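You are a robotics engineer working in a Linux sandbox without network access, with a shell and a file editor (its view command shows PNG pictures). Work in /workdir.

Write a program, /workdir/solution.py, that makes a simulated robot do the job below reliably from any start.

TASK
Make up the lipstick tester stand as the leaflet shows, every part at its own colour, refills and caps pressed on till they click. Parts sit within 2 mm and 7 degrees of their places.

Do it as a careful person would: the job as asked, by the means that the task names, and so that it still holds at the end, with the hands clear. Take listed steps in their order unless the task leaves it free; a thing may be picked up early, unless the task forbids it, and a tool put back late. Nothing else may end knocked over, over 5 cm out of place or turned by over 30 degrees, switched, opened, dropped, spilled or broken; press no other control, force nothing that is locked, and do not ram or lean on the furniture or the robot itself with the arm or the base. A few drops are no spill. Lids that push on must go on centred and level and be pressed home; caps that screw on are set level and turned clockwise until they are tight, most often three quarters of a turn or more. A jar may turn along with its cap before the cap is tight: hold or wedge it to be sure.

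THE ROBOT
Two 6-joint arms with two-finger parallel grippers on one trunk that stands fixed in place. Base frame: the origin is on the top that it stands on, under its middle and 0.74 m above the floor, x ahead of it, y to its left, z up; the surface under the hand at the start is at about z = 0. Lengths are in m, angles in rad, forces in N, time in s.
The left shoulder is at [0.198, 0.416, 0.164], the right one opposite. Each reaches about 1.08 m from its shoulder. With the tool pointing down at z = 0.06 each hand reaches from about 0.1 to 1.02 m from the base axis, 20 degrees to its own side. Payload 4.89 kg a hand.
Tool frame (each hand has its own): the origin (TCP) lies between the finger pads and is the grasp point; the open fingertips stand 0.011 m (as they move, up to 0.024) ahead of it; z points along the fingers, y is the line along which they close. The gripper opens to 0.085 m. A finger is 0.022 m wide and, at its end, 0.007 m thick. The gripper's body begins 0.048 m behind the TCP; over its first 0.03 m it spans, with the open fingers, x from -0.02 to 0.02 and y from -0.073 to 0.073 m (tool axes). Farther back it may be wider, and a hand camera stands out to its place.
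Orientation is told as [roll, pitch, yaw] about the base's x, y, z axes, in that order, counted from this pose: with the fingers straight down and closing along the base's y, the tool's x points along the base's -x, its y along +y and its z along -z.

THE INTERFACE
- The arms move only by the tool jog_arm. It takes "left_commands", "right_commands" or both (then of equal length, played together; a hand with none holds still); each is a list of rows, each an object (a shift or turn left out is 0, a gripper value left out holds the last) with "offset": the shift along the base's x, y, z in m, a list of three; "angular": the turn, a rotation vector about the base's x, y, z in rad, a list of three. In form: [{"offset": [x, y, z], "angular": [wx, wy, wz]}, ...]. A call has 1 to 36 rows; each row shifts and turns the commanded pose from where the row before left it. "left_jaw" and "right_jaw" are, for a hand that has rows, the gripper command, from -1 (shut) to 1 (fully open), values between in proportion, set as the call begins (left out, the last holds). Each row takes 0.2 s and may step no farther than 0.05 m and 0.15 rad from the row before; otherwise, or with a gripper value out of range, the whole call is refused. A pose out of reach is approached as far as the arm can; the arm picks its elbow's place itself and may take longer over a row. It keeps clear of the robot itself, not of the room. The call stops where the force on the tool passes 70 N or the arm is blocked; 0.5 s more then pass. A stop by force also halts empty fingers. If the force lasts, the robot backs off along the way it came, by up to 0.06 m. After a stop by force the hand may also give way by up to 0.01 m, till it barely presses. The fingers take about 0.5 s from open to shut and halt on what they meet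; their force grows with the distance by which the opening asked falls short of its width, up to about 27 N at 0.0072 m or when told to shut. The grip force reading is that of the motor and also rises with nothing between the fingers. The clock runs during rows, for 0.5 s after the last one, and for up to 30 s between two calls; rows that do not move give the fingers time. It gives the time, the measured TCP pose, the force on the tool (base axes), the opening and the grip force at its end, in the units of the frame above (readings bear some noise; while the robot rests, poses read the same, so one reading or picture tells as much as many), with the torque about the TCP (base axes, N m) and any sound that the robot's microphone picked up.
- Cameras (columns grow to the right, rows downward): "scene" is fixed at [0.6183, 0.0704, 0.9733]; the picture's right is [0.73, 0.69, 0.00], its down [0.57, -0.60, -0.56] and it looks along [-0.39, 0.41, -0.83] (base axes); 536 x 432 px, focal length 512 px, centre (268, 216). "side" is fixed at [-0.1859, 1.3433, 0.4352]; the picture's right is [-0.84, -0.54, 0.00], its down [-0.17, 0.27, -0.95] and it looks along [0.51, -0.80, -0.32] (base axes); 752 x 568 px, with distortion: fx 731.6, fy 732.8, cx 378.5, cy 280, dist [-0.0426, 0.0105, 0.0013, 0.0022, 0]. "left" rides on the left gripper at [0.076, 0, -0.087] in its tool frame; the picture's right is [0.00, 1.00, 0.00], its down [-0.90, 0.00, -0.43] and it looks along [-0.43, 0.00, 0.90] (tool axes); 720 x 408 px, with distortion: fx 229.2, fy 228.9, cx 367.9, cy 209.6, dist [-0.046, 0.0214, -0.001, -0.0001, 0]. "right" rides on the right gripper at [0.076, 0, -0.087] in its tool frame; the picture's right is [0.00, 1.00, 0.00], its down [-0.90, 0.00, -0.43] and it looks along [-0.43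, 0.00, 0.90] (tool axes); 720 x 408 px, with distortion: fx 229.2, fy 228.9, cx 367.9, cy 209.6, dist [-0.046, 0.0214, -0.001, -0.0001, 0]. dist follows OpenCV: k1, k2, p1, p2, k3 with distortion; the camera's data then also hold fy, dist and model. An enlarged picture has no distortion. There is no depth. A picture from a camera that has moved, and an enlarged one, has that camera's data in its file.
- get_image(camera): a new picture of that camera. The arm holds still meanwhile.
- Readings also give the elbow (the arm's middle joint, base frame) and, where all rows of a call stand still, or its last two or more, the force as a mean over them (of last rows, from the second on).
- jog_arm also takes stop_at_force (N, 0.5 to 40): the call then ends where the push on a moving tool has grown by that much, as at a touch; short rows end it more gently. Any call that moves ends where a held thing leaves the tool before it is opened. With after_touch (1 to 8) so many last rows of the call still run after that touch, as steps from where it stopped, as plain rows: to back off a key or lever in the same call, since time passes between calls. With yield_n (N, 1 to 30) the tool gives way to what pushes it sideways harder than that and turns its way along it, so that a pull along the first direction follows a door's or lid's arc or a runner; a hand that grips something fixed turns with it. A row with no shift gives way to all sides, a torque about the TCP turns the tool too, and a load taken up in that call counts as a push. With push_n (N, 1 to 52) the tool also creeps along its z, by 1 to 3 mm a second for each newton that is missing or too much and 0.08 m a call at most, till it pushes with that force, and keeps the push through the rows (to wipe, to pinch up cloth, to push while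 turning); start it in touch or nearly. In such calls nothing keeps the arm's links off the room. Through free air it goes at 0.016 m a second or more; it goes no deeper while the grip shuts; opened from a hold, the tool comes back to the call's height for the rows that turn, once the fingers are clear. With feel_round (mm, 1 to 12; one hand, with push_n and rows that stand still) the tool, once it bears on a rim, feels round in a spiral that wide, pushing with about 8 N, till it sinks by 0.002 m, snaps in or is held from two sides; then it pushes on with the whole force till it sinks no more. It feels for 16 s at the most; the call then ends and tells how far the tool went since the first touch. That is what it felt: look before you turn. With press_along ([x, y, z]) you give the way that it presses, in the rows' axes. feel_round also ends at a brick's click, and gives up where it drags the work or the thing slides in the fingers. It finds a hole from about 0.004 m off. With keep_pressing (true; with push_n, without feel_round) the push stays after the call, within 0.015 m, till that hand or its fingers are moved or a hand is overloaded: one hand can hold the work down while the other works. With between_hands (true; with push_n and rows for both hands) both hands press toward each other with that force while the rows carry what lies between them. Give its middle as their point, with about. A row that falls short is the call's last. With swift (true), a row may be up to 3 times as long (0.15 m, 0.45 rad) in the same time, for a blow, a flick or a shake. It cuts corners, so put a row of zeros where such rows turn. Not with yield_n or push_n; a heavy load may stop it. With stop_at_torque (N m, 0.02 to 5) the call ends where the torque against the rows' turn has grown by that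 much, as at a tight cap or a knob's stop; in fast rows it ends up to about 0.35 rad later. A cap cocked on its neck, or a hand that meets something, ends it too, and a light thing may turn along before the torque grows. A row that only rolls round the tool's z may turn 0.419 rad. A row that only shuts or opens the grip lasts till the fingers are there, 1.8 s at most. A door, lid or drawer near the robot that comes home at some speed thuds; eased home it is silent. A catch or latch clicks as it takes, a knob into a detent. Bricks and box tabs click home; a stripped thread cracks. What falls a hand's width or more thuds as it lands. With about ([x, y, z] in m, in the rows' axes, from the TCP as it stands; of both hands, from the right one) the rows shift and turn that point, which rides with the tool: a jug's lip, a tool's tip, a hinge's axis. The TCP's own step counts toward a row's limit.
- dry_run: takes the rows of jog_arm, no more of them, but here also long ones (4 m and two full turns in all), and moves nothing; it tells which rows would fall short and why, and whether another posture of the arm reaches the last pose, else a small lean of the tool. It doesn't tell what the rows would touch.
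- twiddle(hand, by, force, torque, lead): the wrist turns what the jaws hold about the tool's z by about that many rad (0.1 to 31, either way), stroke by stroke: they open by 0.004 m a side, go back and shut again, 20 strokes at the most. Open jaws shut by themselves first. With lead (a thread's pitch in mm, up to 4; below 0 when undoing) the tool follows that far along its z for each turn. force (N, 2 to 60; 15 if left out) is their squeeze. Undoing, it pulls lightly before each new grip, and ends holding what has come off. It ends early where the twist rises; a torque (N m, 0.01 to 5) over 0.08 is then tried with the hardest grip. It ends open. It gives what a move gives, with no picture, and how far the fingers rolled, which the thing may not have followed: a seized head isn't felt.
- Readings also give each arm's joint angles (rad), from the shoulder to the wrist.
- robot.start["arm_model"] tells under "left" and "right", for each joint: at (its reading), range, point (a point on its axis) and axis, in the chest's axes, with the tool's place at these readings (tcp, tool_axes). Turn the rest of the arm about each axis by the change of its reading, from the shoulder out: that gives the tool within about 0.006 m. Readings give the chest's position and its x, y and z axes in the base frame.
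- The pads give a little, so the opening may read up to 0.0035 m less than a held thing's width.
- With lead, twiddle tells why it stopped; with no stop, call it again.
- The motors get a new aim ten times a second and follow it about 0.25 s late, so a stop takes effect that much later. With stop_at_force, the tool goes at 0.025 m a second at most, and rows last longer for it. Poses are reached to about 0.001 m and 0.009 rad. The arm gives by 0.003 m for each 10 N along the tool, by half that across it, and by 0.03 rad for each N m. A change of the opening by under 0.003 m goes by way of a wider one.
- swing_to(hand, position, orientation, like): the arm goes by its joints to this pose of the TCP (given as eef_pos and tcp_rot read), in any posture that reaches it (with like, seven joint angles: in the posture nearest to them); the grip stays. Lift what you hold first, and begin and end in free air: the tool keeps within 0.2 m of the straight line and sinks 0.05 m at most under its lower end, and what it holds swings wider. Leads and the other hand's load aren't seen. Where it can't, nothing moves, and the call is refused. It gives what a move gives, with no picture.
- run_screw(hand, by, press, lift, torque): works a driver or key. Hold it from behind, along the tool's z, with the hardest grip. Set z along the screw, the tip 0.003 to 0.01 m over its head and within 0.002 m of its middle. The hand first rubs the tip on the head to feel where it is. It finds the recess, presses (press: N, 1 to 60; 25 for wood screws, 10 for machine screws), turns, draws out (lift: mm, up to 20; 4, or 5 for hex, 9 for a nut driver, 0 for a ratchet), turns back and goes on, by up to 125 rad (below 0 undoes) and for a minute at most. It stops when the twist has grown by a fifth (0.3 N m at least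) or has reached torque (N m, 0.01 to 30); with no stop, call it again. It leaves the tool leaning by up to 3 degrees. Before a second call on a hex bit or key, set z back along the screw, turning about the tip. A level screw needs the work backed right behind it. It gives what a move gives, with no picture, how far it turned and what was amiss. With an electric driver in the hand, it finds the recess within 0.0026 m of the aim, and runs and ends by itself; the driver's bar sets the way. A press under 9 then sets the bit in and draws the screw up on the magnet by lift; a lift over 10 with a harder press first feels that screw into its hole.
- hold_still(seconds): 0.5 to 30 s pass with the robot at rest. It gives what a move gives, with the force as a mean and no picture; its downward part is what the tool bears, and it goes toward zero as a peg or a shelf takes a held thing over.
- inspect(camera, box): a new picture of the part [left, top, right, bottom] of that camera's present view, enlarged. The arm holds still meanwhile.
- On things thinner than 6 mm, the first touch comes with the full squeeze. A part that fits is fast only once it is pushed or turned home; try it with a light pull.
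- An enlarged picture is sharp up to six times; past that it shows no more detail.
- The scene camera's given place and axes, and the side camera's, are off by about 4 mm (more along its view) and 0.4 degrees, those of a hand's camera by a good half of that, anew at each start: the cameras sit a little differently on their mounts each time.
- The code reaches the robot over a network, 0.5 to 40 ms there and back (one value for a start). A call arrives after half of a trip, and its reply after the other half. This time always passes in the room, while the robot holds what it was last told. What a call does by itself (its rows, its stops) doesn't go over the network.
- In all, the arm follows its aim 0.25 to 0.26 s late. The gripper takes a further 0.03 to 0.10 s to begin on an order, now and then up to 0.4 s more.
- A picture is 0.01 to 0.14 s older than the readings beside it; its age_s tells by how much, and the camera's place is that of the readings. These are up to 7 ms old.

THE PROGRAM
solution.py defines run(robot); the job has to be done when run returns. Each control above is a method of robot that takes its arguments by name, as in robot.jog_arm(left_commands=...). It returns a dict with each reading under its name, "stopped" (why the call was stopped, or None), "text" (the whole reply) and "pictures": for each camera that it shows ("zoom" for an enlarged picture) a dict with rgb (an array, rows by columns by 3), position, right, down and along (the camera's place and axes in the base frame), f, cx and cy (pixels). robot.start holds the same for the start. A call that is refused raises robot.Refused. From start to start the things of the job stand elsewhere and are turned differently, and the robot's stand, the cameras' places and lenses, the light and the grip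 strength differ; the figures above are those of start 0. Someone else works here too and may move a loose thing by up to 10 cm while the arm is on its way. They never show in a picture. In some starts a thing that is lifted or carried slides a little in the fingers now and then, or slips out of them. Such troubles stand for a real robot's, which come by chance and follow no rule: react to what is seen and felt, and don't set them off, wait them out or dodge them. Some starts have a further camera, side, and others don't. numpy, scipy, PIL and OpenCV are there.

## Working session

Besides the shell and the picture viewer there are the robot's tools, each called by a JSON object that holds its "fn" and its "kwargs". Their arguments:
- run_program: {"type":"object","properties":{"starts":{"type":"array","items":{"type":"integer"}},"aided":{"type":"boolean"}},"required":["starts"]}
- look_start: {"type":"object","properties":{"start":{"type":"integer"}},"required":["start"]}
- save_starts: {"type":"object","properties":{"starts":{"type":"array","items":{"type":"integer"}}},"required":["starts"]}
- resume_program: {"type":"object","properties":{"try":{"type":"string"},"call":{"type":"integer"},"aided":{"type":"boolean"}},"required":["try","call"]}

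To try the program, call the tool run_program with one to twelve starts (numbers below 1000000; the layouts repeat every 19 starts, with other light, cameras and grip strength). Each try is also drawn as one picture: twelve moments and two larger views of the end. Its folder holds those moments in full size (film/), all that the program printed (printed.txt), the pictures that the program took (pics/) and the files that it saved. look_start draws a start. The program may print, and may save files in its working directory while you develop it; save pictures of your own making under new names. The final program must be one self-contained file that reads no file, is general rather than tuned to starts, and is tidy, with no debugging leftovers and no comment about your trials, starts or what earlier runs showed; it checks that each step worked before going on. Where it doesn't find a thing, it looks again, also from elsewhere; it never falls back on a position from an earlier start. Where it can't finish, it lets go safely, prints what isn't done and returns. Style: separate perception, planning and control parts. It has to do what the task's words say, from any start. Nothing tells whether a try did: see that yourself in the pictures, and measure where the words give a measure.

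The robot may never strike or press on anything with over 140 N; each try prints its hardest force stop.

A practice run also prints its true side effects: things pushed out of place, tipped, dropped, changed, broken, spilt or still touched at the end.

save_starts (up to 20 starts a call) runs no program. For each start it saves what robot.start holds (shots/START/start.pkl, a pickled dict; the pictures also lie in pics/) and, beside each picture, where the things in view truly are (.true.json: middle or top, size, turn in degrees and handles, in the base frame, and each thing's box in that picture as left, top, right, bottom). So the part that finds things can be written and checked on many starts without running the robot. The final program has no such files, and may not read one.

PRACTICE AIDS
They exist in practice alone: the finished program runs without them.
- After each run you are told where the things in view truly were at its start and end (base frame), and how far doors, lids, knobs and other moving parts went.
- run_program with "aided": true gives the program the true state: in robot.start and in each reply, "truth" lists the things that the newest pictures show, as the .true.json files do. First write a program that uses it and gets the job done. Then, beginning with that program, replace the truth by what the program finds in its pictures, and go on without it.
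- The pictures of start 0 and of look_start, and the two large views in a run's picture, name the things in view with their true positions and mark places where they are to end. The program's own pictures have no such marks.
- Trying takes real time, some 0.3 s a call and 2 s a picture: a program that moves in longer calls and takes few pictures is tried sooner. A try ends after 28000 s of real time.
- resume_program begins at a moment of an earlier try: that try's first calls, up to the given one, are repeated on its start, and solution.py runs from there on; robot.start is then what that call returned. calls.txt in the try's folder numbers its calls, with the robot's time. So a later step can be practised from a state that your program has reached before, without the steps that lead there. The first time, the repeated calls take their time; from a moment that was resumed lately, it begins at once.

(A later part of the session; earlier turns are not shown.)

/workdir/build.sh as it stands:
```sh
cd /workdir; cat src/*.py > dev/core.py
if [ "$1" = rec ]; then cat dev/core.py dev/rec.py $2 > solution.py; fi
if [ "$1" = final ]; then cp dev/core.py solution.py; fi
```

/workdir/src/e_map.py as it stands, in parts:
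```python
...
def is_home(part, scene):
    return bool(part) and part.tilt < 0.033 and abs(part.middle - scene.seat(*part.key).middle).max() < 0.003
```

```bash
cd /workdir && sed -i 's/part.tilt < 0.033 and abs/part.tilt < 0.025 and abs/' src/e_map.py && sh build.sh rec && cat src/a_base.py src/b_things.py
```

```text
"""Makes up the lipstick tester stand: four cases, four refills, four caps and the header sign.

The file has four parts: the model of the robot and the job, perception, planning and control.
"""
import contextlib
import copy
import functools
import itertools
from collections import Counter
from dataclasses import dataclass, field, replace

import cv2
import numpy as np
from scipy import ndimage
from scipy.optimize import linear_sum_assignment
from scipy.spatial.transform import Rotation

# ======================================================================================
# Model: geometry, the robot and the things of the job
# ======================================================================================

X, Y, Z = np.eye(3)
DOWN = np.diag([-1.0, 1.0, -1.0])


def turn(vector):
    """Rotation matrix of a rotation vector."""
    return Rotation.from_rotvec(vector).as_matrix()


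def rotvec(matrix):
    return Rotation.from_matrix(matrix).as_rotvec()


def norm(v):
    return np.linalg.norm(v, axis=-1)


def unit(v):
    return v / np.maximum(norm(v), 1e-12)[..., None]


def dot(a, b):
    return (a * b).sum(-1)


def wrap(angle, period=2 * np.pi):
    return (angle + period / 2) % period - period / 2


def heading(angle):
    """Level unit vector that points at this angle."""
    return np.stack([np.cos(angle), np.sin(angle), np.zeros_like(angle)], -1)


def bearing(v):
    return np.arctan2(v[..., 1], v[..., 0])


def frame(position=(0, 0, 0), rotation=np.eye(3)):
    """Poses are 4 x 4 matrices; most functions also take stacks of them."""
    position, rotation = np.asarray(position, float), np.asarray(rotation, float)
    pose = np.zeros(np.broadcast_shapes(position.shape[:-1], rotation.shape[:-2]) + (4, 4))
    pose[..., :3, :3], pose[..., :3, 3], pose[..., 3, 3] = rotation, position, 1
    return pose


def origin(pose):
    return pose[..., :3, 3]


def axes(pose):
    return pose[..., :3, :3]


def shifted(pose, offset):
    return frame(origin(pose) + offset, axes(pose))


def carry(pose, points):
    """Points (n x 3) given in the frame of a pose, in the base frame."""
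    return points @ np.swapaxes(axes(pose), -1, -2) + origin(pose)[..., None, :]


def between(a, b, count):
    """Poses on the straight way from a (left out) to b."""
    steps = np.arange(1, count + 1)[:, None] / count
    return frame(origin(a) + steps * (origin(b) - origin(a)), turn(steps * rotvec(axes(b) @ axes(a).T)) @ axes(a))


def segment_distance(points, a, b):
    along = np.clip(dot(points - a, b - a) / dot(b - a, b - a), 0, 1)
    return norm(points - a - along[..., None] * (b - a))


def pointing_down(position, yaw):
    """Tool pose with the fingers straight down and the camera looking toward this heading."""
    return frame(position, turn(np.multiply.outer(yaw, Z)) @ DOWN)


def square(half_x, half_y, x=0.0, y=0.0):
    return np.array([(x + a * half_x, y + b * half_y, 0) for a, b in ((1, 1), (-1, 1), (-1, -1), (1, -1))])


def circle(radius, corners=32):
    return radius * heading(np.arange(corners) * 2 * np.pi / corners)


class Prism:
    """A convex ring drawn up along z, with the paint of its side and of its ends."""

    def __init__(self, ring, low, high, side=None, ends=None):
        self.ring, self.low, self.high, self.side, self.ends = ring, low, high, side, ends
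        self.points = np.concatenate([ring + low * Z, ring + high * Z])
        self.outward = unit(np.cross(np.roll(ring, -1, 0) - ring, Z))
        self.normals, self.bounds = np.r_[self.outward, [-Z, Z]], np.r_[dot(self.outward, ring), -low, high]

    def skin(self, spacing):
        """Points spread over the surface."""
        rim = np.concatenate([np.linspace(a, b, int(norm(b - a) / spacing) + 1, endpoint=False)
                              for a, b in zip(self.ring, np.roll(self.ring, -1, 0))])
        levels = np.linspace(self.low, self.high, int((self.high - self.low) / spacing) + 2)
        return np.concatenate([rim + z * Z for z in levels] + [(rim[::2] + self.ring.mean(0)) / 2 + self.high * Z])

    def hides(self, eye, points, margin):
        """Whether the solid, grown by a margin, stands between the eye and each point."""
        start, end = self.normals @ eye - self.bounds - margin, points @ self.normals.T - self.bounds - margin
        share = start / np.where(start == end, 1e-12, start - end)
        enter = np.where(start > 0, np.where(end < 0, share, 2), 0).max(1)
        leave = np.where(end > 0, np.where(start < 0, share, -1), 1).min(1)
        return enter < leave

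    def edges(self, eye):
        """The edges that face the eye: start, end, a direction into the painted face (or 0) and its paint."""
        ring, ahead = self.ring, np.roll(self.ring, -1, 0)
        facing = (dot(eye - ring, self.outward) > 0) & bool(self.side)
        found = []
        for level, up in ((self.high, 1), (self.low, -1)):
            end_seen = bool(self.ends) and up * (eye[2] - level) > 0
            for k in np.flatnonzero(facing | end_seen):
                inward = 0 * Z if facing[k] and end_seen else -up * Z if facing[k] else -self.outward[k]
                found.append((ring[k] + level * Z, ahead[k] + level * Z, inward))
        for k in np.flatnonzero(facing != np.roll(facing, 1)):
            found.append((ring[k] + self.low * Z, ring[k] + self.high * Z, unit(ring.mean(0) - ring[k])))
        return np.array(found).reshape(-1, 3, 3)


class Plate(Prism):
    """A ring in x and z drawn out along y; it only serves to give edges."""

    def edges(self, eye):
        return super().edges(eye[[0, 2, 1]])[..., [0, 2, 1]]


FULL_OPENING = 0.085
PAD_HALF_WIDTH = 0.011
CAMERA_EYE = np.array([0.076, 0, -0.087])


def tip_reach(opening):
    """How far the fingertips stand ahead of the TCP."""
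    return np.sqrt(0.0571 ** 2 - (opening / 2 - 0.0049) ** 2) - 0.0329 + 0.0094 * opening


def hand_solids(opening):
    """The camera, the gripper's body and its fingers in the tool frame."""
    tip, half = tip_reach(opening), opening / 2
    solids = [Prism(square(0.016, 0.014, 0.082), -0.118, -0.083), Prism(circle(0.040, 12), -0.16, -0.078),
              Prism(square(0.015, 0.069), -0.092, -0.078), Prism(square(0.0105, 0.02, -0.0455), -0.12, -0.085),
              Prism(square(0.02, 0.02), -0.078, -0.06)]
    for side in (-1, 1):
        for width, inner, outer, back, front in ((0.011, half, half + 0.008, tip - 0.010, tip),
                                                 (0.011, half, half + 0.015, tip - 0.036, tip - 0.010),
                                                 (0.018, half + 0.004, half + 0.030, tip - 0.052, tip - 0.036),
                                                 (0.020, 0.004, min(0.073, half + 0.05), -0.078, tip - 0.060)):
            solids.append(Prism(square(width, (outer - inner) / 2, 0, side * (outer + inner) / 2), back, front))
    return solids


class Arm:
    """Kinematics of one arm, and how far its hand keeps from the robot's own body."""

    JOINTS = [0, 1, 3, 4, 5, 6]

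    def __init__(self, name, start):
        model, chest = start["arm_model"][name], np.array(start["chest position"])
        points = np.array(model["point"])[self.JOINTS] + chest
        spins = np.array(model["axis"])[self.JOINTS]
        self.limits = np.array(model["range"])[self.JOINTS]
        self.sense, self.base = np.sign(spins[0, 2]), points[0]
        side = self.sense * spins[1]
        self.shoulder_out, self.elbow_out, self.wrist_out = (points[[1, 2, 4]] - points[0]) @ side
        self.upper, self.fore = (norm(v - (v @ side) * side) for v in np.diff(points[1:4], axis=0))
        to_tool = np.array(model["tcp"]) + chest - points[4]
        self.wrist, self.tool = abs(to_tool @ spins[4]), to_tool @ np.array(model["tool_axes"])[2]

    def joints(self, pose):
        """Inverse kinematics with the elbow up; NaN where the pose is out of reach."""
        ahead = pose[..., :3, 2]
        flange = origin(pose) - self.tool * ahead - self.base
        with np.errstate(invalid="ignore"):
            swing = bearing(flange) - self.sense * np.arcsin(self.wrist_out / norm(flange[..., :2]))
            out, across = heading(swing), heading(swing + np.pi / 2)
            link = unit(np.cross(ahead, across))
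            wrist = flange - self.wrist * link
            far, high = dot(wrist, out), wrist[..., 2]
            elbow = np.arccos((far ** 2 + high ** 2 - self.upper ** 2 - self.fore ** 2) / (2 * self.upper * self.fore))
        lift = np.arctan2(far, high) - np.arctan2(self.fore * np.sin(elbow), self.upper + self.fore * np.cos(elbow))
        pitch = wrap(lift + elbow - np.arctan2(-link[..., 2], dot(link, out)) - 1.8) + 1.8
        lean = wrap(np.pi / 2 - np.arctan2(self.sense * dot(ahead, across), dot(ahead, np.cross(across, link))))
        back = -pose[..., :3, 0]
        roll = -self.sense * np.arctan2(dot(back, np.cross(link, ahead)), dot(back, link))
        return np.stack([self.sense * wrap(swing), lift, elbow, pitch, lean, roll], -1)

    def links(self, q):
        """Forward kinematics: the tool's pose and the corner points of the arm."""
        swing = self.sense * q[..., 0]
        out, across = heading(swing), heading(swing + np.pi / 2)
        side = self.sense * across
        lift, bend, pitch, lean, roll = (a[..., None] for a in (
            q[..., 1], q[..., 1] + q[..., 2], q[..., 1] + q[..., 2] - q[..., 3], q[..., 4] - np.pi / 2, -self.sense * q[..., 5]))
        upper = self.upper * (np.cos(lift) * Z + np.sin(lift) * out)
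        elbow = self.base + self.elbow_out * side + upper
        wrist1 = elbow + self.fore * (np.cos(bend) * Z + np.sin(bend) * out)
        wrist2 = wrist1 + (self.wrist_out - self.elbow_out) * side
        link = np.cos(pitch) * out - np.sin(pitch) * Z
        ahead = np.cos(lean) * np.cross(across, link) - np.sin(lean) * side
        first = -np.cos(roll) * link - np.sin(roll) * np.cross(link, ahead)
        flange = wrist2 + self.wrist * link
        pose = frame(flange + self.tool * ahead, np.stack([first, np.cross(ahead, first), ahead], -1))
        return dict(pose=pose, side=side, shoulder=self.base + self.shoulder_out * side, upper=upper,
                    elbow=elbow, wrist1=wrist1, wrist2=wrist2, flange=flange)

    def capsules(self, q):
        """The arm as capsules (end, end, radius), from its foot to the hand's body."""
        k = self.links(q)
        base, shoulder, side = self.base + 0 * k["side"], k["shoulder"], k["side"]
        foot = base * (1, 1, 0)
        return [(foot - 0.01 * Z, foot + 0.044 * Z, 0.092),
                (foot + 0.063 * Z, base + 0.02 * Z, 0.0863),
                (shoulder - 0.1 * side, shoulder + 0.02 * side, 0.0687),
                (shoulder, shoulder + 0.4 * k["upper"], 0.089),
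                (shoulder, shoulder + k["upper"], 0.07),
                (shoulder + k["upper"], k["elbow"], 0.07),
                (k["elbow"], k["wrist1"], 0.055),
                (k["wrist1"] - 0.02 * side, k["wrist2"], 0.055),
                (k["wrist2"], k["flange"], 0.055),
                (k["flange"], origin(k["pose"]) - 0.03 * k["pose"][..., :3, 2], 0.08)]

    def shoulder_gap(self, q, points):
        """Least gap from the shoulder, with the bulge of its housing, and from the upper arm to some points."""
        housing, bulge, upper = (segment_distance(points, a[..., None, :], b[..., None, :]) - r for a, b, r in self.capsules(q)[2:5])
        bulge = np.maximum(bulge + 0.005, self.base[2] - 0.07 - points[..., 2])
        return np.min([housing, bulge, upper], (0, -1), initial=1)

    def clearance(self, q, opening, others=()):
        """Least gap from the hand and wrist to the arm's root and to other capsules; -1 beyond the joints' range."""
        k = self.links(q)
        tip, half = tip_reach(opening), opening / 2
        balls = [(0.0788, 0, -0.1052, 0.0201)] + [(0, 0, z, 0.0551) for z in (-0.1, -0.14, -0.18, -0.22)]
        for s in (-1, 1):
            balls += [(0, s * (half - 0.0028), tip + 0.0035, 0.0024), (0, s * (half + 0.0024), tip - 0.0161, 0.0135),
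                      (0, s * (half + 0.0134), tip - 0.0579, 0.0221), (0, s * 0.0398, -0.0797, 0.0289)]
        balls = np.array(balls)
        link = unit(k["flange"] - k["wrist2"])
        wrist = [k["wrist2"] + d * link for d in (-0.02, 0.02, 0.06, 0.1)] + [k["wrist1"] + d * k["side"] for d in (-0.02, 0.03, 0.08)]
        centres = np.concatenate([carry(k["pose"], balls[:, :3]), np.stack(wrist, -2)], -2)
        radii = np.r_[balls[:, 3], [0.0337] * 4, [0.0527] * 3]
        gaps = [(segment_distance(centres, a[..., None, :], b[..., None, :]) - radii).min(-1) - r
                for a, b, r in self.capsules(q)[:4] + list(others)]
        forearm = np.stack([k["elbow"] + d * (k["wrist1"] - k["elbow"]) for d in np.linspace(0, 1, 7)], -2)
        gaps += [segment_distance(forearm, a, b).min(-1) - r - 0.05 for a, b, r in others]
        within = ((q > self.limits[:, 0] + 0.04) & (q < self.limits[:, 1] - 0.04)).all(-1) & (q[..., 2] > 0.3)
        return np.where(within, np.min(gaps, 0), -1.0)


TRUNK = [(0.0 * Z, 0.2 * Z - 0.03 * X, 0.07), (0.2 * Z - 0.045 * X, 0.8 * Z - 0.225 * X, 0.055)]


COLOURS = ("red", "orange", "pink", "purple")
SIGN = ("sign", "")
STEPS = [[(kind, colour) for colour in COLOURS] for kind in ("case", "refill", "cap")] + [[SIGN]]
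PITCH, SWATCH_Y, WELL_Y, SLOT_Y = 0.046, -0.038, -0.012, 0.036
STAND_TOP, WELL_FLOOR = 0.026, 0.012
HEIGHT = {"stand": STAND_TOP, "case": 0.036, "refill": 0.063, "cap": 0.048, "sign": 0.100, "holder": 0.018, "rack": 0.028,
          "display": 0.1, "spot": 0.04}
SEAT = {"case": WELL_FLOOR, "refill": 0.028, "cap": 0.050, "sign": WELL_FLOOR}
MOUTH = {"case": STAND_TOP, "refill": 0.048, "cap": 0.092, "sign": STAND_TOP}
WIDTH = {"case": 0.022, "refill": 0.016, "cap": 0.021, "sign": 0.004}
SIGN_FOOT, RACK_FLOOR = 0.005, 0.008
FLAT_REFILL = np.radians(97)


def slot_x(index):
    return (index - 1.5) * PITCH


# The things as convex solids, from the foot up. A thing's frame lies in the middle of its foot.
SHAPES = {
    "case": [Prism(square(0.011, 0.011), 0, 0.036, "colour", "colour")],
    "refill": [Prism(circle(0.0075), 0, 0.020, "gold", "gold"), Prism(circle(0.0105), 0.020, 0.022, "gold", "gold"),
               Prism(circle(0.008), 0.022, 0.041, "gold", "gold"), Prism(circle(0.0061), 0.041, 0.059, "colour")],
    "cap": [Prism(circle(0.0105), 0, 0.044, "clear"), Prism(circle(0.0097), 0.044, 0.048, "colour")],
    "sign": [Prism(square(0.070, 0.002), 0, 0.100, "pale", "pale")],
    "holder": [Prism(square(0.078, 0.022), 0, 0.018, "brown", "brown")],
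    "rack": [Prism(square(0.048, 0.048), 0, 0.028, "pale", "pale")],
    "stand": [Prism(square(0.100, 0.050), 0, STAND_TOP, "clear", "clear")],
    "display": [Prism(square(0.100, 0.050), 0, 0.1)],
    "spot": [Prism(circle(0.06, 8), 0, 0.04)],
}

SIGN_RING = np.concatenate([[(-0.07, 0, 0), (0.07, 0, 0)], circle(0.01, 24)[:7] + (0.06, 0.09, 0), circle(0.01, 24)[6:13] + (-0.06, 0.09, 0)])

# The solids and painted faces whose edges show sharply in a close picture.
OUTLINES = {
    "case": [Prism(square(0.011, 0.011), 0.0004, 0.0348, "colour", "colour")],
    "refill": [Prism(circle(0.0076), 0.0015, 0.020, "gold", "gold"), *SHAPES["refill"][1:3], Prism(circle(0.0061), 0.0425, 0.059, "colour")],
    "cap": [Prism(circle(0.0106), -0.0003, 0.0406, "clear"), Prism(circle(0.0107), 0.0406, 0.0455, "colour"),
            Prism(circle(0.0091), 0.048, 0.048, None, "colour")],
    "upturned cap": [Prism(circle(0.0106), -0.0003, 0.0406, "plain", "plain")],
    "sign": [Plate(SIGN_RING, -0.002, 0.002, "plain", "plain")],
    "rack": SHAPES["rack"],
    "stand": [Prism(square(0.012, 0.007, slot_x(k), SWATCH_Y), STAND_TOP, STAND_TOP, None, "any") for k in range(4)]
             + [Prism(square(0.100, 0.050), STAND_TOP, STAND_TOP, None, "clear")],
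}


@dataclass(eq=False)
class Thing:
    kind: str
    colour: str
    pose: np.ndarray
    score: float = 0.0

    @property
    def name(self):
        return f"{self.colour} {self.kind}".strip()

    @property
    def key(self):
        return self.kind, self.colour

    @property
    def middle(self):
        return origin(self.pose) + self.pose[:3, 2] * HEIGHT[self.kind] / 2

    @property
    def tilt(self):
        return np.arccos(np.clip(self.pose[2, 2], -1, 1))

    @property
    def outlines(self):
        return OUTLINES["upturned cap" if self.kind == "cap" and self.tilt > 2.8 else self.kind]

    @property
    def corners(self):
        return carry(self.pose, np.concatenate([solid.points for solid in SHAPES[self.kind]]))

    @property
    def ends(self):
        return origin(self.pose), 2 * self.middle - origin(self.pose)

    def skin(self, spacing):
        return carry(self.pose, np.concatenate([solid.skin(spacing) for solid in SHAPES[self.kind]]))

    def contains(self, point, margin):
        inside = carry(np.linalg.inv(self.pose), point[None])[0]
        return any((solid.normals @ inside - solid.bounds).max() < margin for solid in SHAPES[self.kind])

    def hides(self, eye, points, margin):
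        inside = carry(np.linalg.inv(self.pose), np.r_[eye[None], points])
        return np.any([solid.hides(inside[0], inside[1:], margin) for solid in SHAPES[self.kind]], 0)


def standing(position, yaw=0.0):
    return frame(position, turn(np.multiply.outer(yaw, Z)))


def flat_sign(middle, yaw):
    """Pose of the sign as it lies on the table with its top toward this heading."""
    return standing(middle * (1, 1, 0), yaw) @ frame((-HEIGHT["sign"] / 2, 0, WIDTH["sign"] / 2), np.array([Y, Z, X]).T)


def along(foot, axis):
    """Pose of a thing with its axis this way and its y level."""
    across = unit(np.cross(Z, axis)) if abs(axis[2]) < 0.9999 else Y
    return frame(foot, np.stack([np.cross(across, axis), across, axis], -1))
```

{"fn": "run_program", "kwargs": {"starts": [140,141,142,143,144,145,146,147,148,149], "aided": true}}

```text
start 140: the program ran to its end; ended at 570 s after 336 calls; force stops 0; side effects: none; picture: runs/029_start140/film.png
truly, at the start (base frame, m): black tester stand middle [0.289, 0.63, 0.013], turned 1.0 degrees; red lipstick case middle [0.355, 0.888, 0.018], turned -10.0 degrees; orange lipstick case middle [0.48, 0.561, 0.018], turned -136.0 degrees; pink lipstick case middle [0.295, 0.806, 0.018], turned 34.0 degrees; purple lipstick case middle [0.228, 0.772, 0.018], turned -51.0 degrees; cream header sign middle [0.414, 0.37, 0.055], turned -111.0 degrees; red lipstick refill middle [0.14, 0.3, 0.031], turned -109.0 degrees; red-topped cap middle [0.478, 0.918, 0.024], turned 40.0 degrees; orange lipstick refill middle [0.193, 0.454, 0.031], turned -76.0 degrees; orange-topped cap middle [0.461, 0.755, 0.024], turned -98.0 degrees; pink lipstick refill middle [0.338, 0.385, 0.031], turned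 76.0 degrees; pink-topped cap middle [0.34, 0.789, 0.024], turned -12.0 degrees; purple lipstick refill middle [0.29, 0.395, 0.031], turned -150.0 degrees; purple-topped cap middle [0.408, 0.816, 0.024], turned 13.0 degrees; leaflet middle [0.639, 0.025, 0.133], turned -90.0 degrees; spray pump middle [0.355, 0.13, 0.057], turned -90.0 degrees
truly, at the end (base frame, m): black tester stand middle [0.289, 0.63, 0.013], turned 1.0 degrees; red lipstick case middle [0.22, 0.616, 0.03], turned 91.0 degrees; orange lipstick case middle [0.266, 0.617, 0.03], turned 92.0 degrees; pink lipstick case middle [0.312, 0.618, 0.03], turned -89.0 degrees; purple lipstick case middle [0.357, 0.62, 0.03], turned -89.0 degrees; cream header sign middle [0.288, 0.666, 0.062], turned 1.0 degrees; red lipstick refill middle [0.22, 0.616, 0.059], turned 24.0 degrees; red-topped cap middle [0.22, 0.616, 0.074], turned -154.0 degrees; orange lipstick refill middle [0.266, 0.617, 0.059], turned 32.0 degrees; orange-topped cap middle [0.266, 0.617, 0.074], turned -97.0 degrees; pink lipstick refill middle [0.312, 0.618, 0.059], turned 78.0 degrees; pink-topped cap middle [0.312, 0.618, 0.074], turned -11.0 degrees; purple lipstick refill middle [0.357, 0.62, 0.059], turned -43.0 degrees; purple-topped cap middle [0.357, 0.62, 0.074], turned 16.0 degrees; leaflet middle [0.629, 0.624, 0.133], turned -92.0 degrees; slotted sign holder middle [0.414, 0.371, 0.009], turned -111.0 degrees
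The tester stand is made up.
#336 570s end cpu 35 rss 228

start 141: the program ran to its end; ended at 666 s after 387 calls; force stops 0; side effects: none; picture: runs/029_start141/film.png
truly, at the start (base frame, m): black tester stand middle [0.288, 0.567, 0.013], turned -27.0 degrees; red lipstick case middle [0.159, 0.841, 0.018], turned 76.0 degrees; orange lipstick case middle [0.279, 0.739, 0.018], turned 42.0 degrees; pink lipstick case middle [0.233, 0.78, 0.018], turned 81.0 degrees; purple lipstick case middle [0.271, 0.692, 0.018], turned 46.0 degrees; cream header sign middle [0.36, 0.329, 0.055], turned -93.0 degrees; red lipstick refill middle [0.172, 0.171, 0.031], turned 55.0 degrees; red-topped cap middle [0.299, 0.817, 0.024], turned -102.0 degrees; orange lipstick refill middle [0.158, 0.266, 0.009], turned -134.0 degrees; orange-topped cap middle [0.303, 0.859, 0.024], turned -57.0 degrees; pink lipstick refill middle [0.283, 0.308, 0.039], turned -75.0 degrees; pink-topped cap middle [0.364, 0.766, 0.024], turned 161.0 degrees; purple lipstick refill middle [0.271, 0.354, 0.039], turned -75.0 degrees; purple-topped cap middle [0.376, 0.71, 0.024], turned -104.0 degrees; spray pump middle [0.355, 0.08, 0.057], turned -90.0 degrees; leaflet middle [0.639, -0.025, 0.133], turned -90.0 degrees
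truly, at the end (base frame, m): black tester stand middle [0.288, 0.567, 0.013], turned -27.0 degrees; red lipstick case middle [0.221, 0.588, 0.03], turned 153.0 degrees; orange lipstick case middle [0.262, 0.568, 0.03], turned 153.0 degrees; pink lipstick case middle [0.303, 0.547, 0.03], turned 63.0 degrees; purple lipstick case middle [0.344, 0.525, 0.03], turned 153.0 degrees; cream header sign middle [0.304, 0.6, 0.062], turned -27.0 degrees; red lipstick refill middle [0.221, 0.588, 0.059], turned -77.0 degrees; red-topped cap middle [0.221, 0.588, 0.074], turned -37.0 degrees; orange lipstick refill middle [0.262, 0.568, 0.059], turned -151.0 degrees; orange-topped cap middle [0.262, 0.568, 0.074], turned -10.0 degrees; pink lipstick refill middle [0.303, 0.547, 0.059], turned -72.0 degrees; pink-topped cap middle [0.303, 0.547, 0.074], turned 88.0 degrees; purple lipstick refill middle [0.344, 0.525, 0.059], turned -72.0 degrees; purple-topped cap middle [0.344, 0.525, 0.074], turned -132.0 degrees; refill holder middle [0.254, 0.326, 0.014], turned -74.0 degrees; slotted sign holder middle [0.36, 0.329, 0.009], turned -92.0 degrees
#122 198s feel_round 
#286 483s feel_round 
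The tester stand is made up.
#387 666s end cpu 49 rss 228

start 142: the program ran to its end; ended at 605 s after 351 calls; force stops 0; side effects: none; picture: runs/029_start142/film.png
truly, at the start (base frame, m): black tester stand middle [0.278, 0.521, 0.013], turned -178.0 degrees; red lipstick case middle [0.111, 0.655, 0.018], turned -138.0 degrees; orange lipstick case middle [0.443, 0.672, 0.018], turned 91.0 degrees; pink lipstick case middle [0.234, 0.724, 0.018], turned 41.0 degrees; purple lipstick case middle [0.368, 0.824, 0.018], turned -16.0 degrees; cream header sign middle [0.367, 0.316, 0.055], turned -90.0 degrees; red lipstick refill middle [0.151, 0.26, 0.031], turned -61.0 degrees; red-topped cap middle [0.288, 0.868, 0.024], turned -108.0 degrees; orange lipstick refill middle [0.243, 0.409, 0.031], turned 128.0 degrees; orange-topped cap middle [0.404, 0.87, 0.024], turned -138.0 degrees; pink lipstick refill middle [0.278, 0.253, 0.039], turned -103.0 degrees; pink-topped cap middle [0.338, 0.632, 0.024], turned 176.0 degrees; purple lipstick refill middle [0.294, 0.396, 0.031], turned -165.0 degrees; purple-topped cap middle [0.285, 0.7, 0.024], turned -151.0 degrees; spray pump middle [0.355, 0.13, 0.057], turned -90.0 degrees; pump holder middle [0.355, 0.13, 0.041], turned -90.0 degrees
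truly, at the end (base frame, m): black tester stand middle [0.278, 0.521, 0.013], turned -178.0 degrees; red lipstick case middle [0.347, 0.535, 0.03], turned -178.0 degrees; orange lipstick case middle [0.301, 0.534, 0.03], turned 91.0 degrees; pink lipstick case middle [0.255, 0.532, 0.03], turned 91.0 degrees; purple lipstick case middle [0.209, 0.532, 0.03], turned 92.0 degrees; cream header sign middle [0.28, 0.485, 0.062], turned 2.0 degrees; red lipstick refill middle [0.347, 0.535, 0.059], turned -29.0 degrees; red-topped cap middle [0.347, 0.535, 0.074], turned -105.0 degrees; orange lipstick refill middle [0.301, 0.534, 0.059], turned 130.0 degrees; orange-topped cap middle [0.301, 0.534, 0.074], turned 45.0 degrees; pink lipstick refill middle [0.255, 0.532, 0.059], turned -12.0 degrees; pink-topped cap middle [0.255, 0.532, 0.074], turned -3.0 degrees; purple lipstick refill middle [0.209, 0.532, 0.059], turned -102.0 degrees; purple-topped cap middle [0.209, 0.532, 0.074], turned 15.0 degrees; slotted sign holder middle [0.368, 0.316, 0.009], turned -90.0 degrees; refill holder middle [0.26, 0.281, 0.014], turned -103.0 degrees
#73 110s feel_round 
#288 494s feel_round 
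The tester stand is made up.
#351 605s end cpu 40 rss 228

start 143: the program ran to its end; ended at 605 s after 345 calls; force stops 0; side effects: none; picture: runs/029_start143/film.png
truly, at the start (base frame, m): black tester stand middle [0.183, 0.663, 0.013], turned -57.0 degrees; red lipstick case middle [0.3, 0.822, 0.018], turned 141.0 degrees; orange lipstick case middle [0.477, 0.929, 0.018], turned -123.0 degrees; pink lipstick case middle [0.223, 0.847, 0.018], turned -56.0 degrees; purple lipstick case middle [0.185, 0.457, 0.018], turned 85.0 degrees; cream header sign middle [0.412, 0.288, 0.055], turned -87.0 degrees; red lipstick refill middle [0.257, 0.257, 0.039], turned -90.0 degrees; red-topped cap middle [0.397, 0.881, 0.024], turned -101.0 degrees; orange lipstick refill middle [0.181, 0.316, 0.009], turned 53.0 degrees; orange-topped cap middle [0.326, 0.876, 0.024], turned 56.0 degrees; pink lipstick refill middle [0.305, 0.257, 0.039], turned -90.0 degrees; pink-topped cap middle [0.359, 0.749, 0.024], turned 34.0 degrees; purple lipstick refill middle [0.312, 0.506, 0.031], turned 45.0 degrees; purple-topped cap middle [0.416, 0.607, 0.024], turned 9.0 degrees; leaflet middle [0.639, 0.025, 0.133], turned -90.0 degrees; spray pump middle [0.355, 0.13, 0.057], turned -90.0 degrees
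truly, at the end (base frame, m): black tester stand middle [0.183, 0.663, 0.013], turned -57.0 degrees; red lipstick case middle [0.136, 0.714, 0.03], turned -147.0 degrees; orange lipstick case middle [0.161, 0.676, 0.03], turned 33.0 degrees; pink lipstick case middle [0.186, 0.637, 0.03], turned -57.0 degrees; purple lipstick case middle [0.211, 0.599, 0.03], turned 123.0 degrees; cream header sign middle [0.214, 0.682, 0.062], turned -57.0 degrees; red lipstick refill middle [0.136, 0.714, 0.059], turned -43.0 degrees; red-topped cap middle [0.136, 0.714, 0.074], turned 7.0 degrees; orange lipstick refill middle [0.161, 0.676, 0.059], turned 28.0 degrees; orange-topped cap middle [0.161, 0.676, 0.074], turned 149.0 degrees; pink lipstick refill middle [0.186, 0.637, 0.059], turned 3.0 degrees; pink-topped cap middle [0.186, 0.637, 0.074], turned 111.0 degrees; purple lipstick refill middle [0.211, 0.599, 0.059], turned 62.0 degrees; purple-topped cap middle [0.211, 0.599, 0.074], turned -47.0 degrees; leaflet middle [0.576, 0.604, 0.133], turned -87.0 degrees
The tester stand is made up.
#345 605s end cpu 44 rss 228

start 144: the program ran to its end; ended at 604 s after 350 calls; force stops 0; side effects: none; picture: runs/029_start144/film.png
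truly, at the start (base frame, m): black tester stand middle [0.254, 0.664, 0.013], turned 109.0 degrees; red lipstick case middle [0.393, 0.678, 0.018], turned -98.0 degrees; orange lipstick case middle [0.135, 0.574, 0.018], turned -136.0 degrees; pink lipstick case middle [0.448, 0.702, 0.018], turned 105.0 degrees; purple lipstick case middle [0.301, 0.492, 0.018], turned -44.0 degrees; cream header sign middle [0.461, 0.314, 0.055], turned -87.0 degrees; red lipstick refill middle [0.171, 0.239, 0.031], turned -154.0 degrees; red-topped cap middle [0.5, 0.873, 0.024], turned 126.0 degrees; orange lipstick refill middle [0.376, 0.521, 0.031], turned 57.0 degrees; orange-topped cap middle [0.328, 0.827, 0.024], turned -25.0 degrees; pink lipstick refill middle [0.301, 0.204, 0.031], turned 38.0 degrees; pink-topped cap middle [0.256, 0.856, 0.024], turned -74.0 degrees; purple lipstick refill middle [0.284, 0.344, 0.039], turned -90.0 degrees; purple-topped cap middle [0.373, 0.806, 0.024], turned -161.0 degrees; leaflet middle [0.639, 0.025, 0.133], turned -90.0 degrees; spray pump middle [0.355, 0.13, 0.057], turned -90.0 degrees
truly, at the end (base frame, m): black tester stand middle [0.255, 0.663, 0.013], turned 109.0 degrees; red lipstick case middle [0.289, 0.602, 0.03], turned -71.0 degrees; orange lipstick case middle [0.274, 0.646, 0.03], turned -71.0 degrees; pink lipstick case middle [0.259, 0.689, 0.03], turned -161.0 degrees; purple lipstick case middle [0.243, 0.733, 0.03], turned -71.0 degrees; cream header sign middle [0.221, 0.651, 0.062], turned -71.0 degrees; red lipstick refill middle [0.289, 0.602, 0.059], turned 179.0 degrees; red-topped cap middle [0.289, 0.602, 0.074], turned 99.0 degrees; orange lipstick refill middle [0.274, 0.646, 0.059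], turned 107.0 degrees; orange-topped cap middle [0.274, 0.646, 0.074], turned -36.0 degrees; pink lipstick refill middle [0.259, 0.689, 0.059], turned 73.0 degrees; pink-topped cap middle [0.259, 0.689, 0.074], turned 3.0 degrees; purple lipstick refill middle [0.243, 0.733, 0.059], turned -25.0 degrees; purple-topped cap middle [0.243, 0.733, 0.074], turned -97.0 degrees; leaflet middle [0.617, 0.617, 0.133], turned -90.0 degrees; refill holder middle [0.259, 0.32, 0.014], turned -90.0 degrees
#61 96s feel_round 
#84 136s feel_round 
#134 228s feel_round 
The tester stand is made up.
#350 604s end cpu 40 rss 228

start 145: the program ran to its end; ended at 587 s after 352 calls; force stops 0; side effects: none; picture: runs/029_start145/film.png
truly, at the start (base frame, m): black tester stand middle [0.269, 0.546, 0.013], turned -108.0 degrees; red lipstick case middle [0.171, 0.704, 0.018], turned -12.0 degrees; orange lipstick case middle [0.397, 0.802, 0.018], turned -30.0 degrees; pink lipstick case middle [0.304, 0.871, 0.018], turned -71.0 degrees; purple lipstick case middle [0.106, 0.638, 0.018], turned -9.0 degrees; cream header sign middle [0.383, 0.293, 0.055], turned -80.0 degrees; red lipstick refill middle [0.09, 0.266, 0.031], turned -101.0 degrees; red-topped cap middle [0.418, 0.921, 0.024], turned 105.0 degrees; orange lipstick refill middle [0.134, 0.317, 0.031], turned -135.0 degrees; orange-topped cap middle [0.273, 0.825, 0.024], turned -6.0 degrees; pink lipstick refill middle [0.177, 0.221, 0.031], turned -90.0 degrees; pink-topped cap middle [0.387, 0.855, 0.024], turned -129.0 degrees; purple lipstick refill middle [0.335, 0.345, 0.018], turned -13.0 degrees; purple-topped cap middle [0.366, 0.722, 0.024], turned -10.0 degrees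; leaflet middle [0.639, 0.025, 0.133], turned -90.0 degrees; spray pump middle [0.355, 0.13, 0.057], turned -90.0 degrees
truly, at the end (base frame, m): black tester stand middle [0.269, 0.546, 0.013], turned -108.0 degrees; red lipstick case middle [0.279, 0.616, 0.03], turned -19.0 degrees; orange lipstick case middle [0.265, 0.572, 0.03], turned -18.0 degrees; pink lipstick case middle [0.251, 0.527, 0.03], turned -18.0 degrees; purple lipstick case middle [0.237, 0.484, 0.03], turned -108.0 degrees; cream header sign middle [0.303, 0.534, 0.062], turned -108.0 degrees; red lipstick refill middle [0.279, 0.616, 0.059], turned 46.0 degrees; red-topped cap middle [0.279, 0.616, 0.074], turned 177.0 degrees; orange lipstick refill middle [0.265, 0.572, 0.059], turned -19.0 degrees; orange-topped cap middle [0.265, 0.572, 0.074], turned 125.0 degrees; pink lipstick refill middle [0.251, 0.527, 0.059], turned -4.0 degrees; pink-topped cap middle [0.251, 0.527, 0.074], turned 119.0 degrees; purple lipstick refill middle [0.237, 0.484, 0.059], turned -145.0 degrees; purple-topped cap middle [0.237, 0.484, 0.074], turned 107.0 degrees; refill holder middle [0.256, 0.322, 0.014], turned -87.0 degrees; leaflet middle [0.597, 0.507, 0.133], turned -90.0 degrees
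#87 132s TROUBLE the part is not in the fingers
#312 512s feel_round 
The tester stand is made up.
#352 587s end cpu 36 rss 228

start 146: the program ran to its end; ended at 591 s after 353 calls; force stops 0; side effects: none; picture: runs/029_start146/film.png
truly, at the start (base frame, m): black tester stand middle [0.242, 0.665, 0.013], turned -90.0 degrees; red lipstick case middle [0.359, 0.595, 0.018], turned 31.0 degrees; orange lipstick case middle [0.143, 0.746, 0.018], turned 101.0 degrees; pink lipstick case middle [0.527, 0.881, 0.018], turned 11.0 degrees; purple lipstick case middle [0.426, 0.664, 0.018], turned -140.0 degrees; cream header sign middle [0.392, 0.301, 0.055], turned -89.0 degrees; red lipstick refill middle [0.334, 0.241, 0.031], turned 151.0 degrees; red-topped cap middle [0.205, 0.886, 0.024], turned 115.0 degrees; orange lipstick refill middle [0.217, 0.44, 0.031], turned 69.0 degrees; orange-topped cap middle [0.397, 0.827, 0.024], turned 140.0 degrees; pink-topped cap middle [0.345, 0.737, 0.024], turned -87.0 degrees; purple lipstick refill middle [0.192, 0.299, 0.039], turned -122.0 degrees; purple-topped cap middle [0.352, 0.864, 0.024], turned -69.0 degrees; spray pump middle [0.355, 0.13, 0.057], turned -90.0 degrees; pump holder middle [0.355, 0.13, 0.041], turned -90.0 degrees; leaflet middle [0.639, 0.025, 0.133], turned -90.0 degrees
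truly, at the end (base frame, m): black tester stand middle [0.242, 0.665, 0.013], turned -90.0 degrees; red lipstick case middle [0.23, 0.734, 0.03], turned 90.0 degrees; orange lipstick case middle [0.23, 0.688, 0.03], turned 180.0 degrees; pink lipstick case middle [0.23, 0.642, 0.03], turned -91.0 degrees; purple lipstick case middle [0.23, 0.596, 0.03], turned 90.0 degrees; cream header sign middle [0.278, 0.665, 0.062], turned -90.0 degrees; red lipstick refill middle [0.23, 0.734, 0.059], turned 76.0 degrees; red-topped cap middle [0.23, 0.734, 0.074], turned 114.0 degrees; orange lipstick refill middle [0.23, 0.688, 0.059], turned 70.0 degrees; orange-topped cap middle [0.23, 0.688, 0.074], turned 79.0 degrees; pink lipstick refill middle [0.23, 0.642, 0.059], turned -33.0 degrees; pink-topped cap middle [0.23, 0.642, 0.074], turned -43.0 degrees; purple lipstick refill middle [0.23, 0.596, 0.059], turned -137.0 degrees; purple-topped cap middle [0.23, 0.596, 0.074], turned 66.0 degrees; leaflet middle [0.576, 0.491, 0.133], turned -90.0 degrees; refill holder middle [0.158, 0.291, 0.014], turned -123.0 degrees
#73 116s feel_round 
The tester stand is made up.
#353 591s end cpu 39 rss 228

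start 147: the program ran to its end; ended at 564 s after 349 calls; force stops 0; side effects: none; picture: runs/029_start147/film.png
truly, at the start (base frame, m): black tester stand middle [0.291, 0.635, 0.013], turned -100.0 degrees; red lipstick case middle [0.506, 0.904, 0.018], turned 122.0 degrees; orange lipstick case middle [0.262, 0.492, 0.018], turned 99.0 degrees; pink lipstick case middle [0.18, 0.627, 0.018], turned -75.0 degrees; purple lipstick case middle [0.392, 0.57, 0.018], turned 47.0 degrees; cream header sign middle [0.375, 0.385, 0.055], turned -103.0 degrees; red lipstick refill middle [0.1, 0.298, 0.031], turned -107.0 degrees; red-topped cap middle [0.356, 0.929, 0.024], turned -132.0 degrees; orange lipstick refill middle [0.177, 0.405, 0.031], turned 82.0 degrees; orange-topped cap middle [0.216, 0.815, 0.024], turned -111.0 degrees; pink lipstick refill middle [0.238, 0.235, 0.031], turned 78.0 degrees; pink-topped cap middle [0.312, 0.813, 0.024], turned -115.0 degrees; purple lipstick refill middle [0.221, 0.441, 0.031], turned -78.0 degrees; purple-topped cap middle [0.401, 0.758, 0.024], turned -2.0 degrees; spray pump middle [0.355, 0.13, 0.057], turned -90.0 degrees; pump holder middle [0.355, 0.13, 0.041], turned -90.0 degrees
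truly, at the end (base frame, m): black tester stand middle [0.291, 0.635, 0.013], turned -100.0 degrees; red lipstick case middle [0.291, 0.705, 0.03], turned 170.0 degrees; orange lipstick case middle [0.284, 0.661, 0.03], turned 170.0 degrees; pink lipstick case middle [0.276, 0.615, 0.03], turned -100.0 degrees; purple lipstick case middle [0.268, 0.57, 0.03], turned -100.0 degrees; cream header sign middle [0.327, 0.63, 0.062], turned -100.0 degrees; red lipstick refill middle [0.291, 0.705, 0.059], turned 49.0 degrees; red-topped cap middle [0.291, 0.705, 0.074], turned 37.0 degrees; orange lipstick refill middle [0.284, 0.661, 0.059], turned 177.0 degrees; orange-topped cap middle [0.284, 0.661, 0.074], turned -120.0 degrees; pink lipstick refill middle [0.276, 0.615, 0.059], turned 69.0 degrees; pink-topped cap middle [0.276, 0.615, 0.074], turned -124.0 degrees; purple lipstick refill middle [0.268, 0.57, 0.059], turned -88.0 degrees; purple-topped cap middle [0.268, 0.57, 0.074], turned -72.0 degrees; leaflet middle [0.586, 0.523, 0.133], turned -74.0 degrees; slotted sign holder middle [0.376, 0.385, 0.009], turned -103.0 degrees
#53 80s feel_round 
#75 112s feel_round 
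The tester stand is made up.
#349 564s end cpu 30 rss 228

start 148: the program ran to its end; ended at 541 s after 323 calls; force stops 0; side effects: none; picture: runs/029_start148/film.png
truly, at the start (base frame, m): black tester stand middle [0.143, 0.691, 0.013], turned 124.0 degrees; red lipstick case middle [0.308, 0.688, 0.018], turned 147.0 degrees; orange lipstick case middle [0.121, 0.883, 0.018], turned -39.0 degrees; pink lipstick case middle [0.297, 0.884, 0.018], turned 23.0 degrees; purple lipstick case middle [0.481, 0.83, 0.018], turned -31.0 degrees; cream header sign middle [0.406, 0.317, 0.055], turned -91.0 degrees; red lipstick refill middle [0.155, 0.272, 0.039], turned -76.0 degrees; red-topped cap middle [0.327, 0.784, 0.024], turned 177.0 degrees; orange lipstick refill middle [0.256, 0.42, 0.031], turned -104.0 degrees; orange-topped cap middle [0.219, 0.878, 0.024], turned 46.0 degrees; pink lipstick refill middle [0.265, 0.329, 0.031], turned 0.0 degrees; pink-topped cap middle [0.361, 0.687, 0.024], turned -87.0 degrees; purple lipstick refill middle [0.361, 0.433, 0.031], turned -59.0 degrees; purple-topped cap middle [0.41, 0.777, 0.024], turned 11.0 degrees; supply carton middle [0.655, -0.405, 0.055], turned -96.0 degrees; supply carton middle [0.465, -0.485, 0.045], turned -86.0 degrees
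truly, at the end (base frame, m): black tester stand middle [0.143, 0.691, 0.013], turned 124.0 degrees; red lipstick case middle [0.192, 0.641, 0.03], turned 124.0 degrees; orange lipstick case middle [0.166, 0.679, 0.03], turned -56.0 degrees; pink lipstick case middle [0.14, 0.717, 0.03], turned 34.0 degrees; purple lipstick case middle [0.114, 0.755, 0.03], turned 124.0 degrees; cream header sign middle [0.113, 0.671, 0.062], turned -56.0 degrees; red lipstick refill middle [0.192, 0.641, 0.059], turned -42.0 degrees; red-topped cap middle [0.192, 0.641, 0.074], turned 76.0 degrees; orange lipstick refill middle [0.166, 0.679, 0.059], turned 79.0 degrees; orange-topped cap middle [0.166, 0.679, 0.074], turned 19.0 degrees; pink lipstick refill middle [0.14, 0.717, 0.059], turned 109.0 degrees; pink-topped cap middle [0.14, 0.717, 0.074], turned 97.0 degrees; purple lipstick refill middle [0.114, 0.755, 0.059], turned 109.0 degrees; purple-topped cap middle [0.114, 0.755, 0.074], turned 28.0 degrees
#51 76s feel_round 
#73 108s feel_round 
#115 174s feel_round 
The tester stand is made up.
#323 542s end cpu 32 rss 223

start 149: the program ran to its end; ended at 611 s after 368 calls; force stops 0; side effects: none; picture: runs/029_start149/film.png
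truly, at the start (base frame, m): black tester stand middle [0.302, 0.65, 0.013], turned -13.0 degrees; red lipstick case middle [0.138, 0.604, 0.018], turned -92.0 degrees; orange lipstick case middle [0.243, 0.806, 0.018], turned -29.0 degrees; pink lipstick case middle [0.043, 0.763, 0.018], turned -166.0 degrees; purple lipstick case middle [0.136, 0.821, 0.018], turned -148.0 degrees; cream header sign middle [0.471, 0.31, 0.055], turned -110.0 degrees; red-topped cap middle [0.343, 0.844, 0.024], turned -104.0 degrees; orange lipstick refill middle [0.173, 0.316, 0.031], turned 26.0 degrees; orange-topped cap middle [0.425, 0.759, 0.024], turned -106.0 degrees; pink lipstick refill middle [0.282, 0.229, 0.031], turned 109.0 degrees; pink-topped cap middle [0.342, 0.757, 0.024], turned 80.0 degrees; purple lipstick refill middle [0.321, 0.362, 0.039], turned -26.0 degrees; purple-topped cap middle [0.448, 0.608, 0.024], turned 20.0 degrees; leaflet middle [0.639, 0.025, 0.133], turned -90.0 degrees; spray pump middle [0.355, 0.13, 0.057], turned -90.0 degrees; pump holder middle [0.355, 0.13, 0.041], turned -90.0 degrees
truly, at the end (base frame, m): black tester stand middle [0.302, 0.65, 0.013], turned -13.0 degrees; red lipstick case middle [0.232, 0.654, 0.03], turned -103.0 degrees; orange lipstick case middle [0.277, 0.643, 0.03], turned 77.0 degrees; pink lipstick case middle [0.322, 0.633, 0.03], turned 167.0 degrees; purple lipstick case middle [0.367, 0.622, 0.03], turned 166.0 degrees; cream header sign middle [0.311, 0.684, 0.062], turned -13.0 degrees; red lipstick refill middle [0.232, 0.654, 0.059], turned 104.0 degrees; red-topped cap middle [0.232, 0.654, 0.074], turned 48.0 degrees; orange lipstick refill middle [0.277, 0.643, 0.059], turned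 28.0 degrees; orange-topped cap middle [0.277, 0.643, 0.074], turned -59.0 degrees; pink lipstick refill middle [0.322, 0.633, 0.059], turned 51.0 degrees; pink-topped cap middle [0.322, 0.633, 0.074], turned 113.0 degrees; purple lipstick refill middle [0.367, 0.622, 0.059], turned -26.0 degrees; purple-topped cap middle [0.367, 0.622, 0.074], turned -144.0 degrees; leaflet middle [0.633, 0.64, 0.133], turned -89.0 degrees; refill holder middle [0.262, 0.361, 0.014], turned -93.0 degrees
#101 157s feel_round 
#223 359s feel_round 
The tester stand is made up.
#368 611s end cpu 45 rss 228
```

View /workdir/runs/029_start144/film.png

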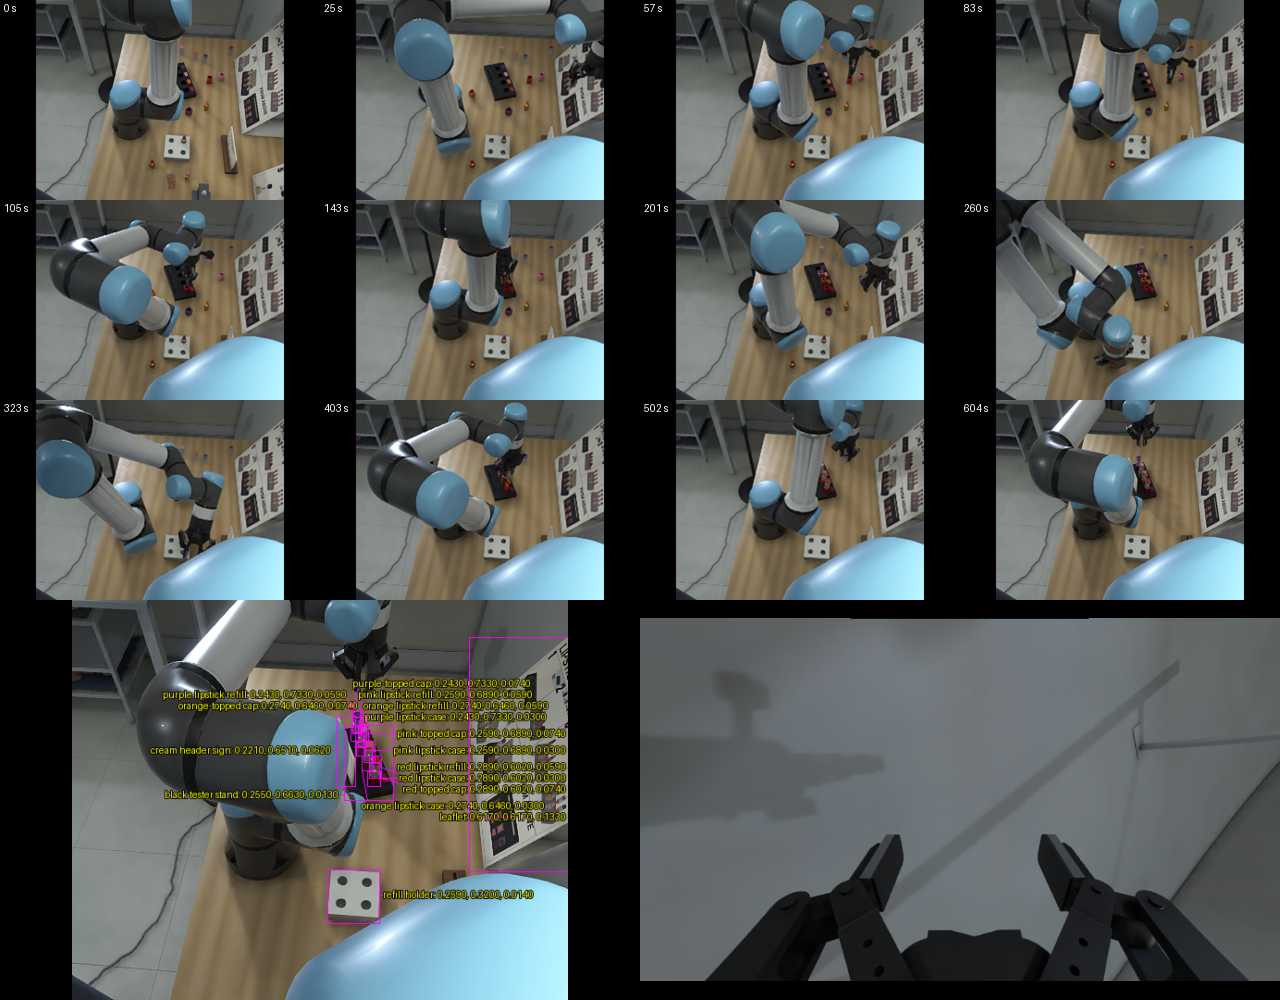

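```bash
cd /workdir && ls runs/029_start144 runs/029_start144/film && ls runs | head -30 && ls runs/001*/pics | head -50; df -h /workdir | tail -1; du -sh runs
```

```text
runs/029_start144:
calls.txt
film
film.png
log.txt
maps.pkl
pics
printed.txt
rec.pkl
solution.py

runs/029_start144/film:
00_0s.png
01_25s.png
02_57s.png
03_83s.png
04_105s.png
05_143s.png
06_201s.png
07_260s.png
08_323s.png
09_403s.png
10_502s.png
11_604s.png
002_start0
003_start0
005_start0
006_start0
007_start0
008_start0
009_start0
009_start1
009_start2
009_start3
009_start4
009_start5
009_start6
009_start7
009_start8
009_start9
010_start10
010_start11
010_start12
010_start13
010_start14
010_start15
010_start16
010_start17
010_start18
010_start7
011_start11
011_start2
011_start9
012_start0
/dev/vda        252G  6.9G   75G   9% /
5.3G	runsls: cannot access 'runs/001*/pics': No such file or directory
```

```bash
cd /workdir && ls v | head -80; ls runs/002_start0/pics runs/003_start0/pics | head -60
```

```text
a.png
b.pngls: cannot access 'runs/002_start0/pics': No such file or directory
ls: cannot access 'runs/003_start0/pics': No such file or directory
```

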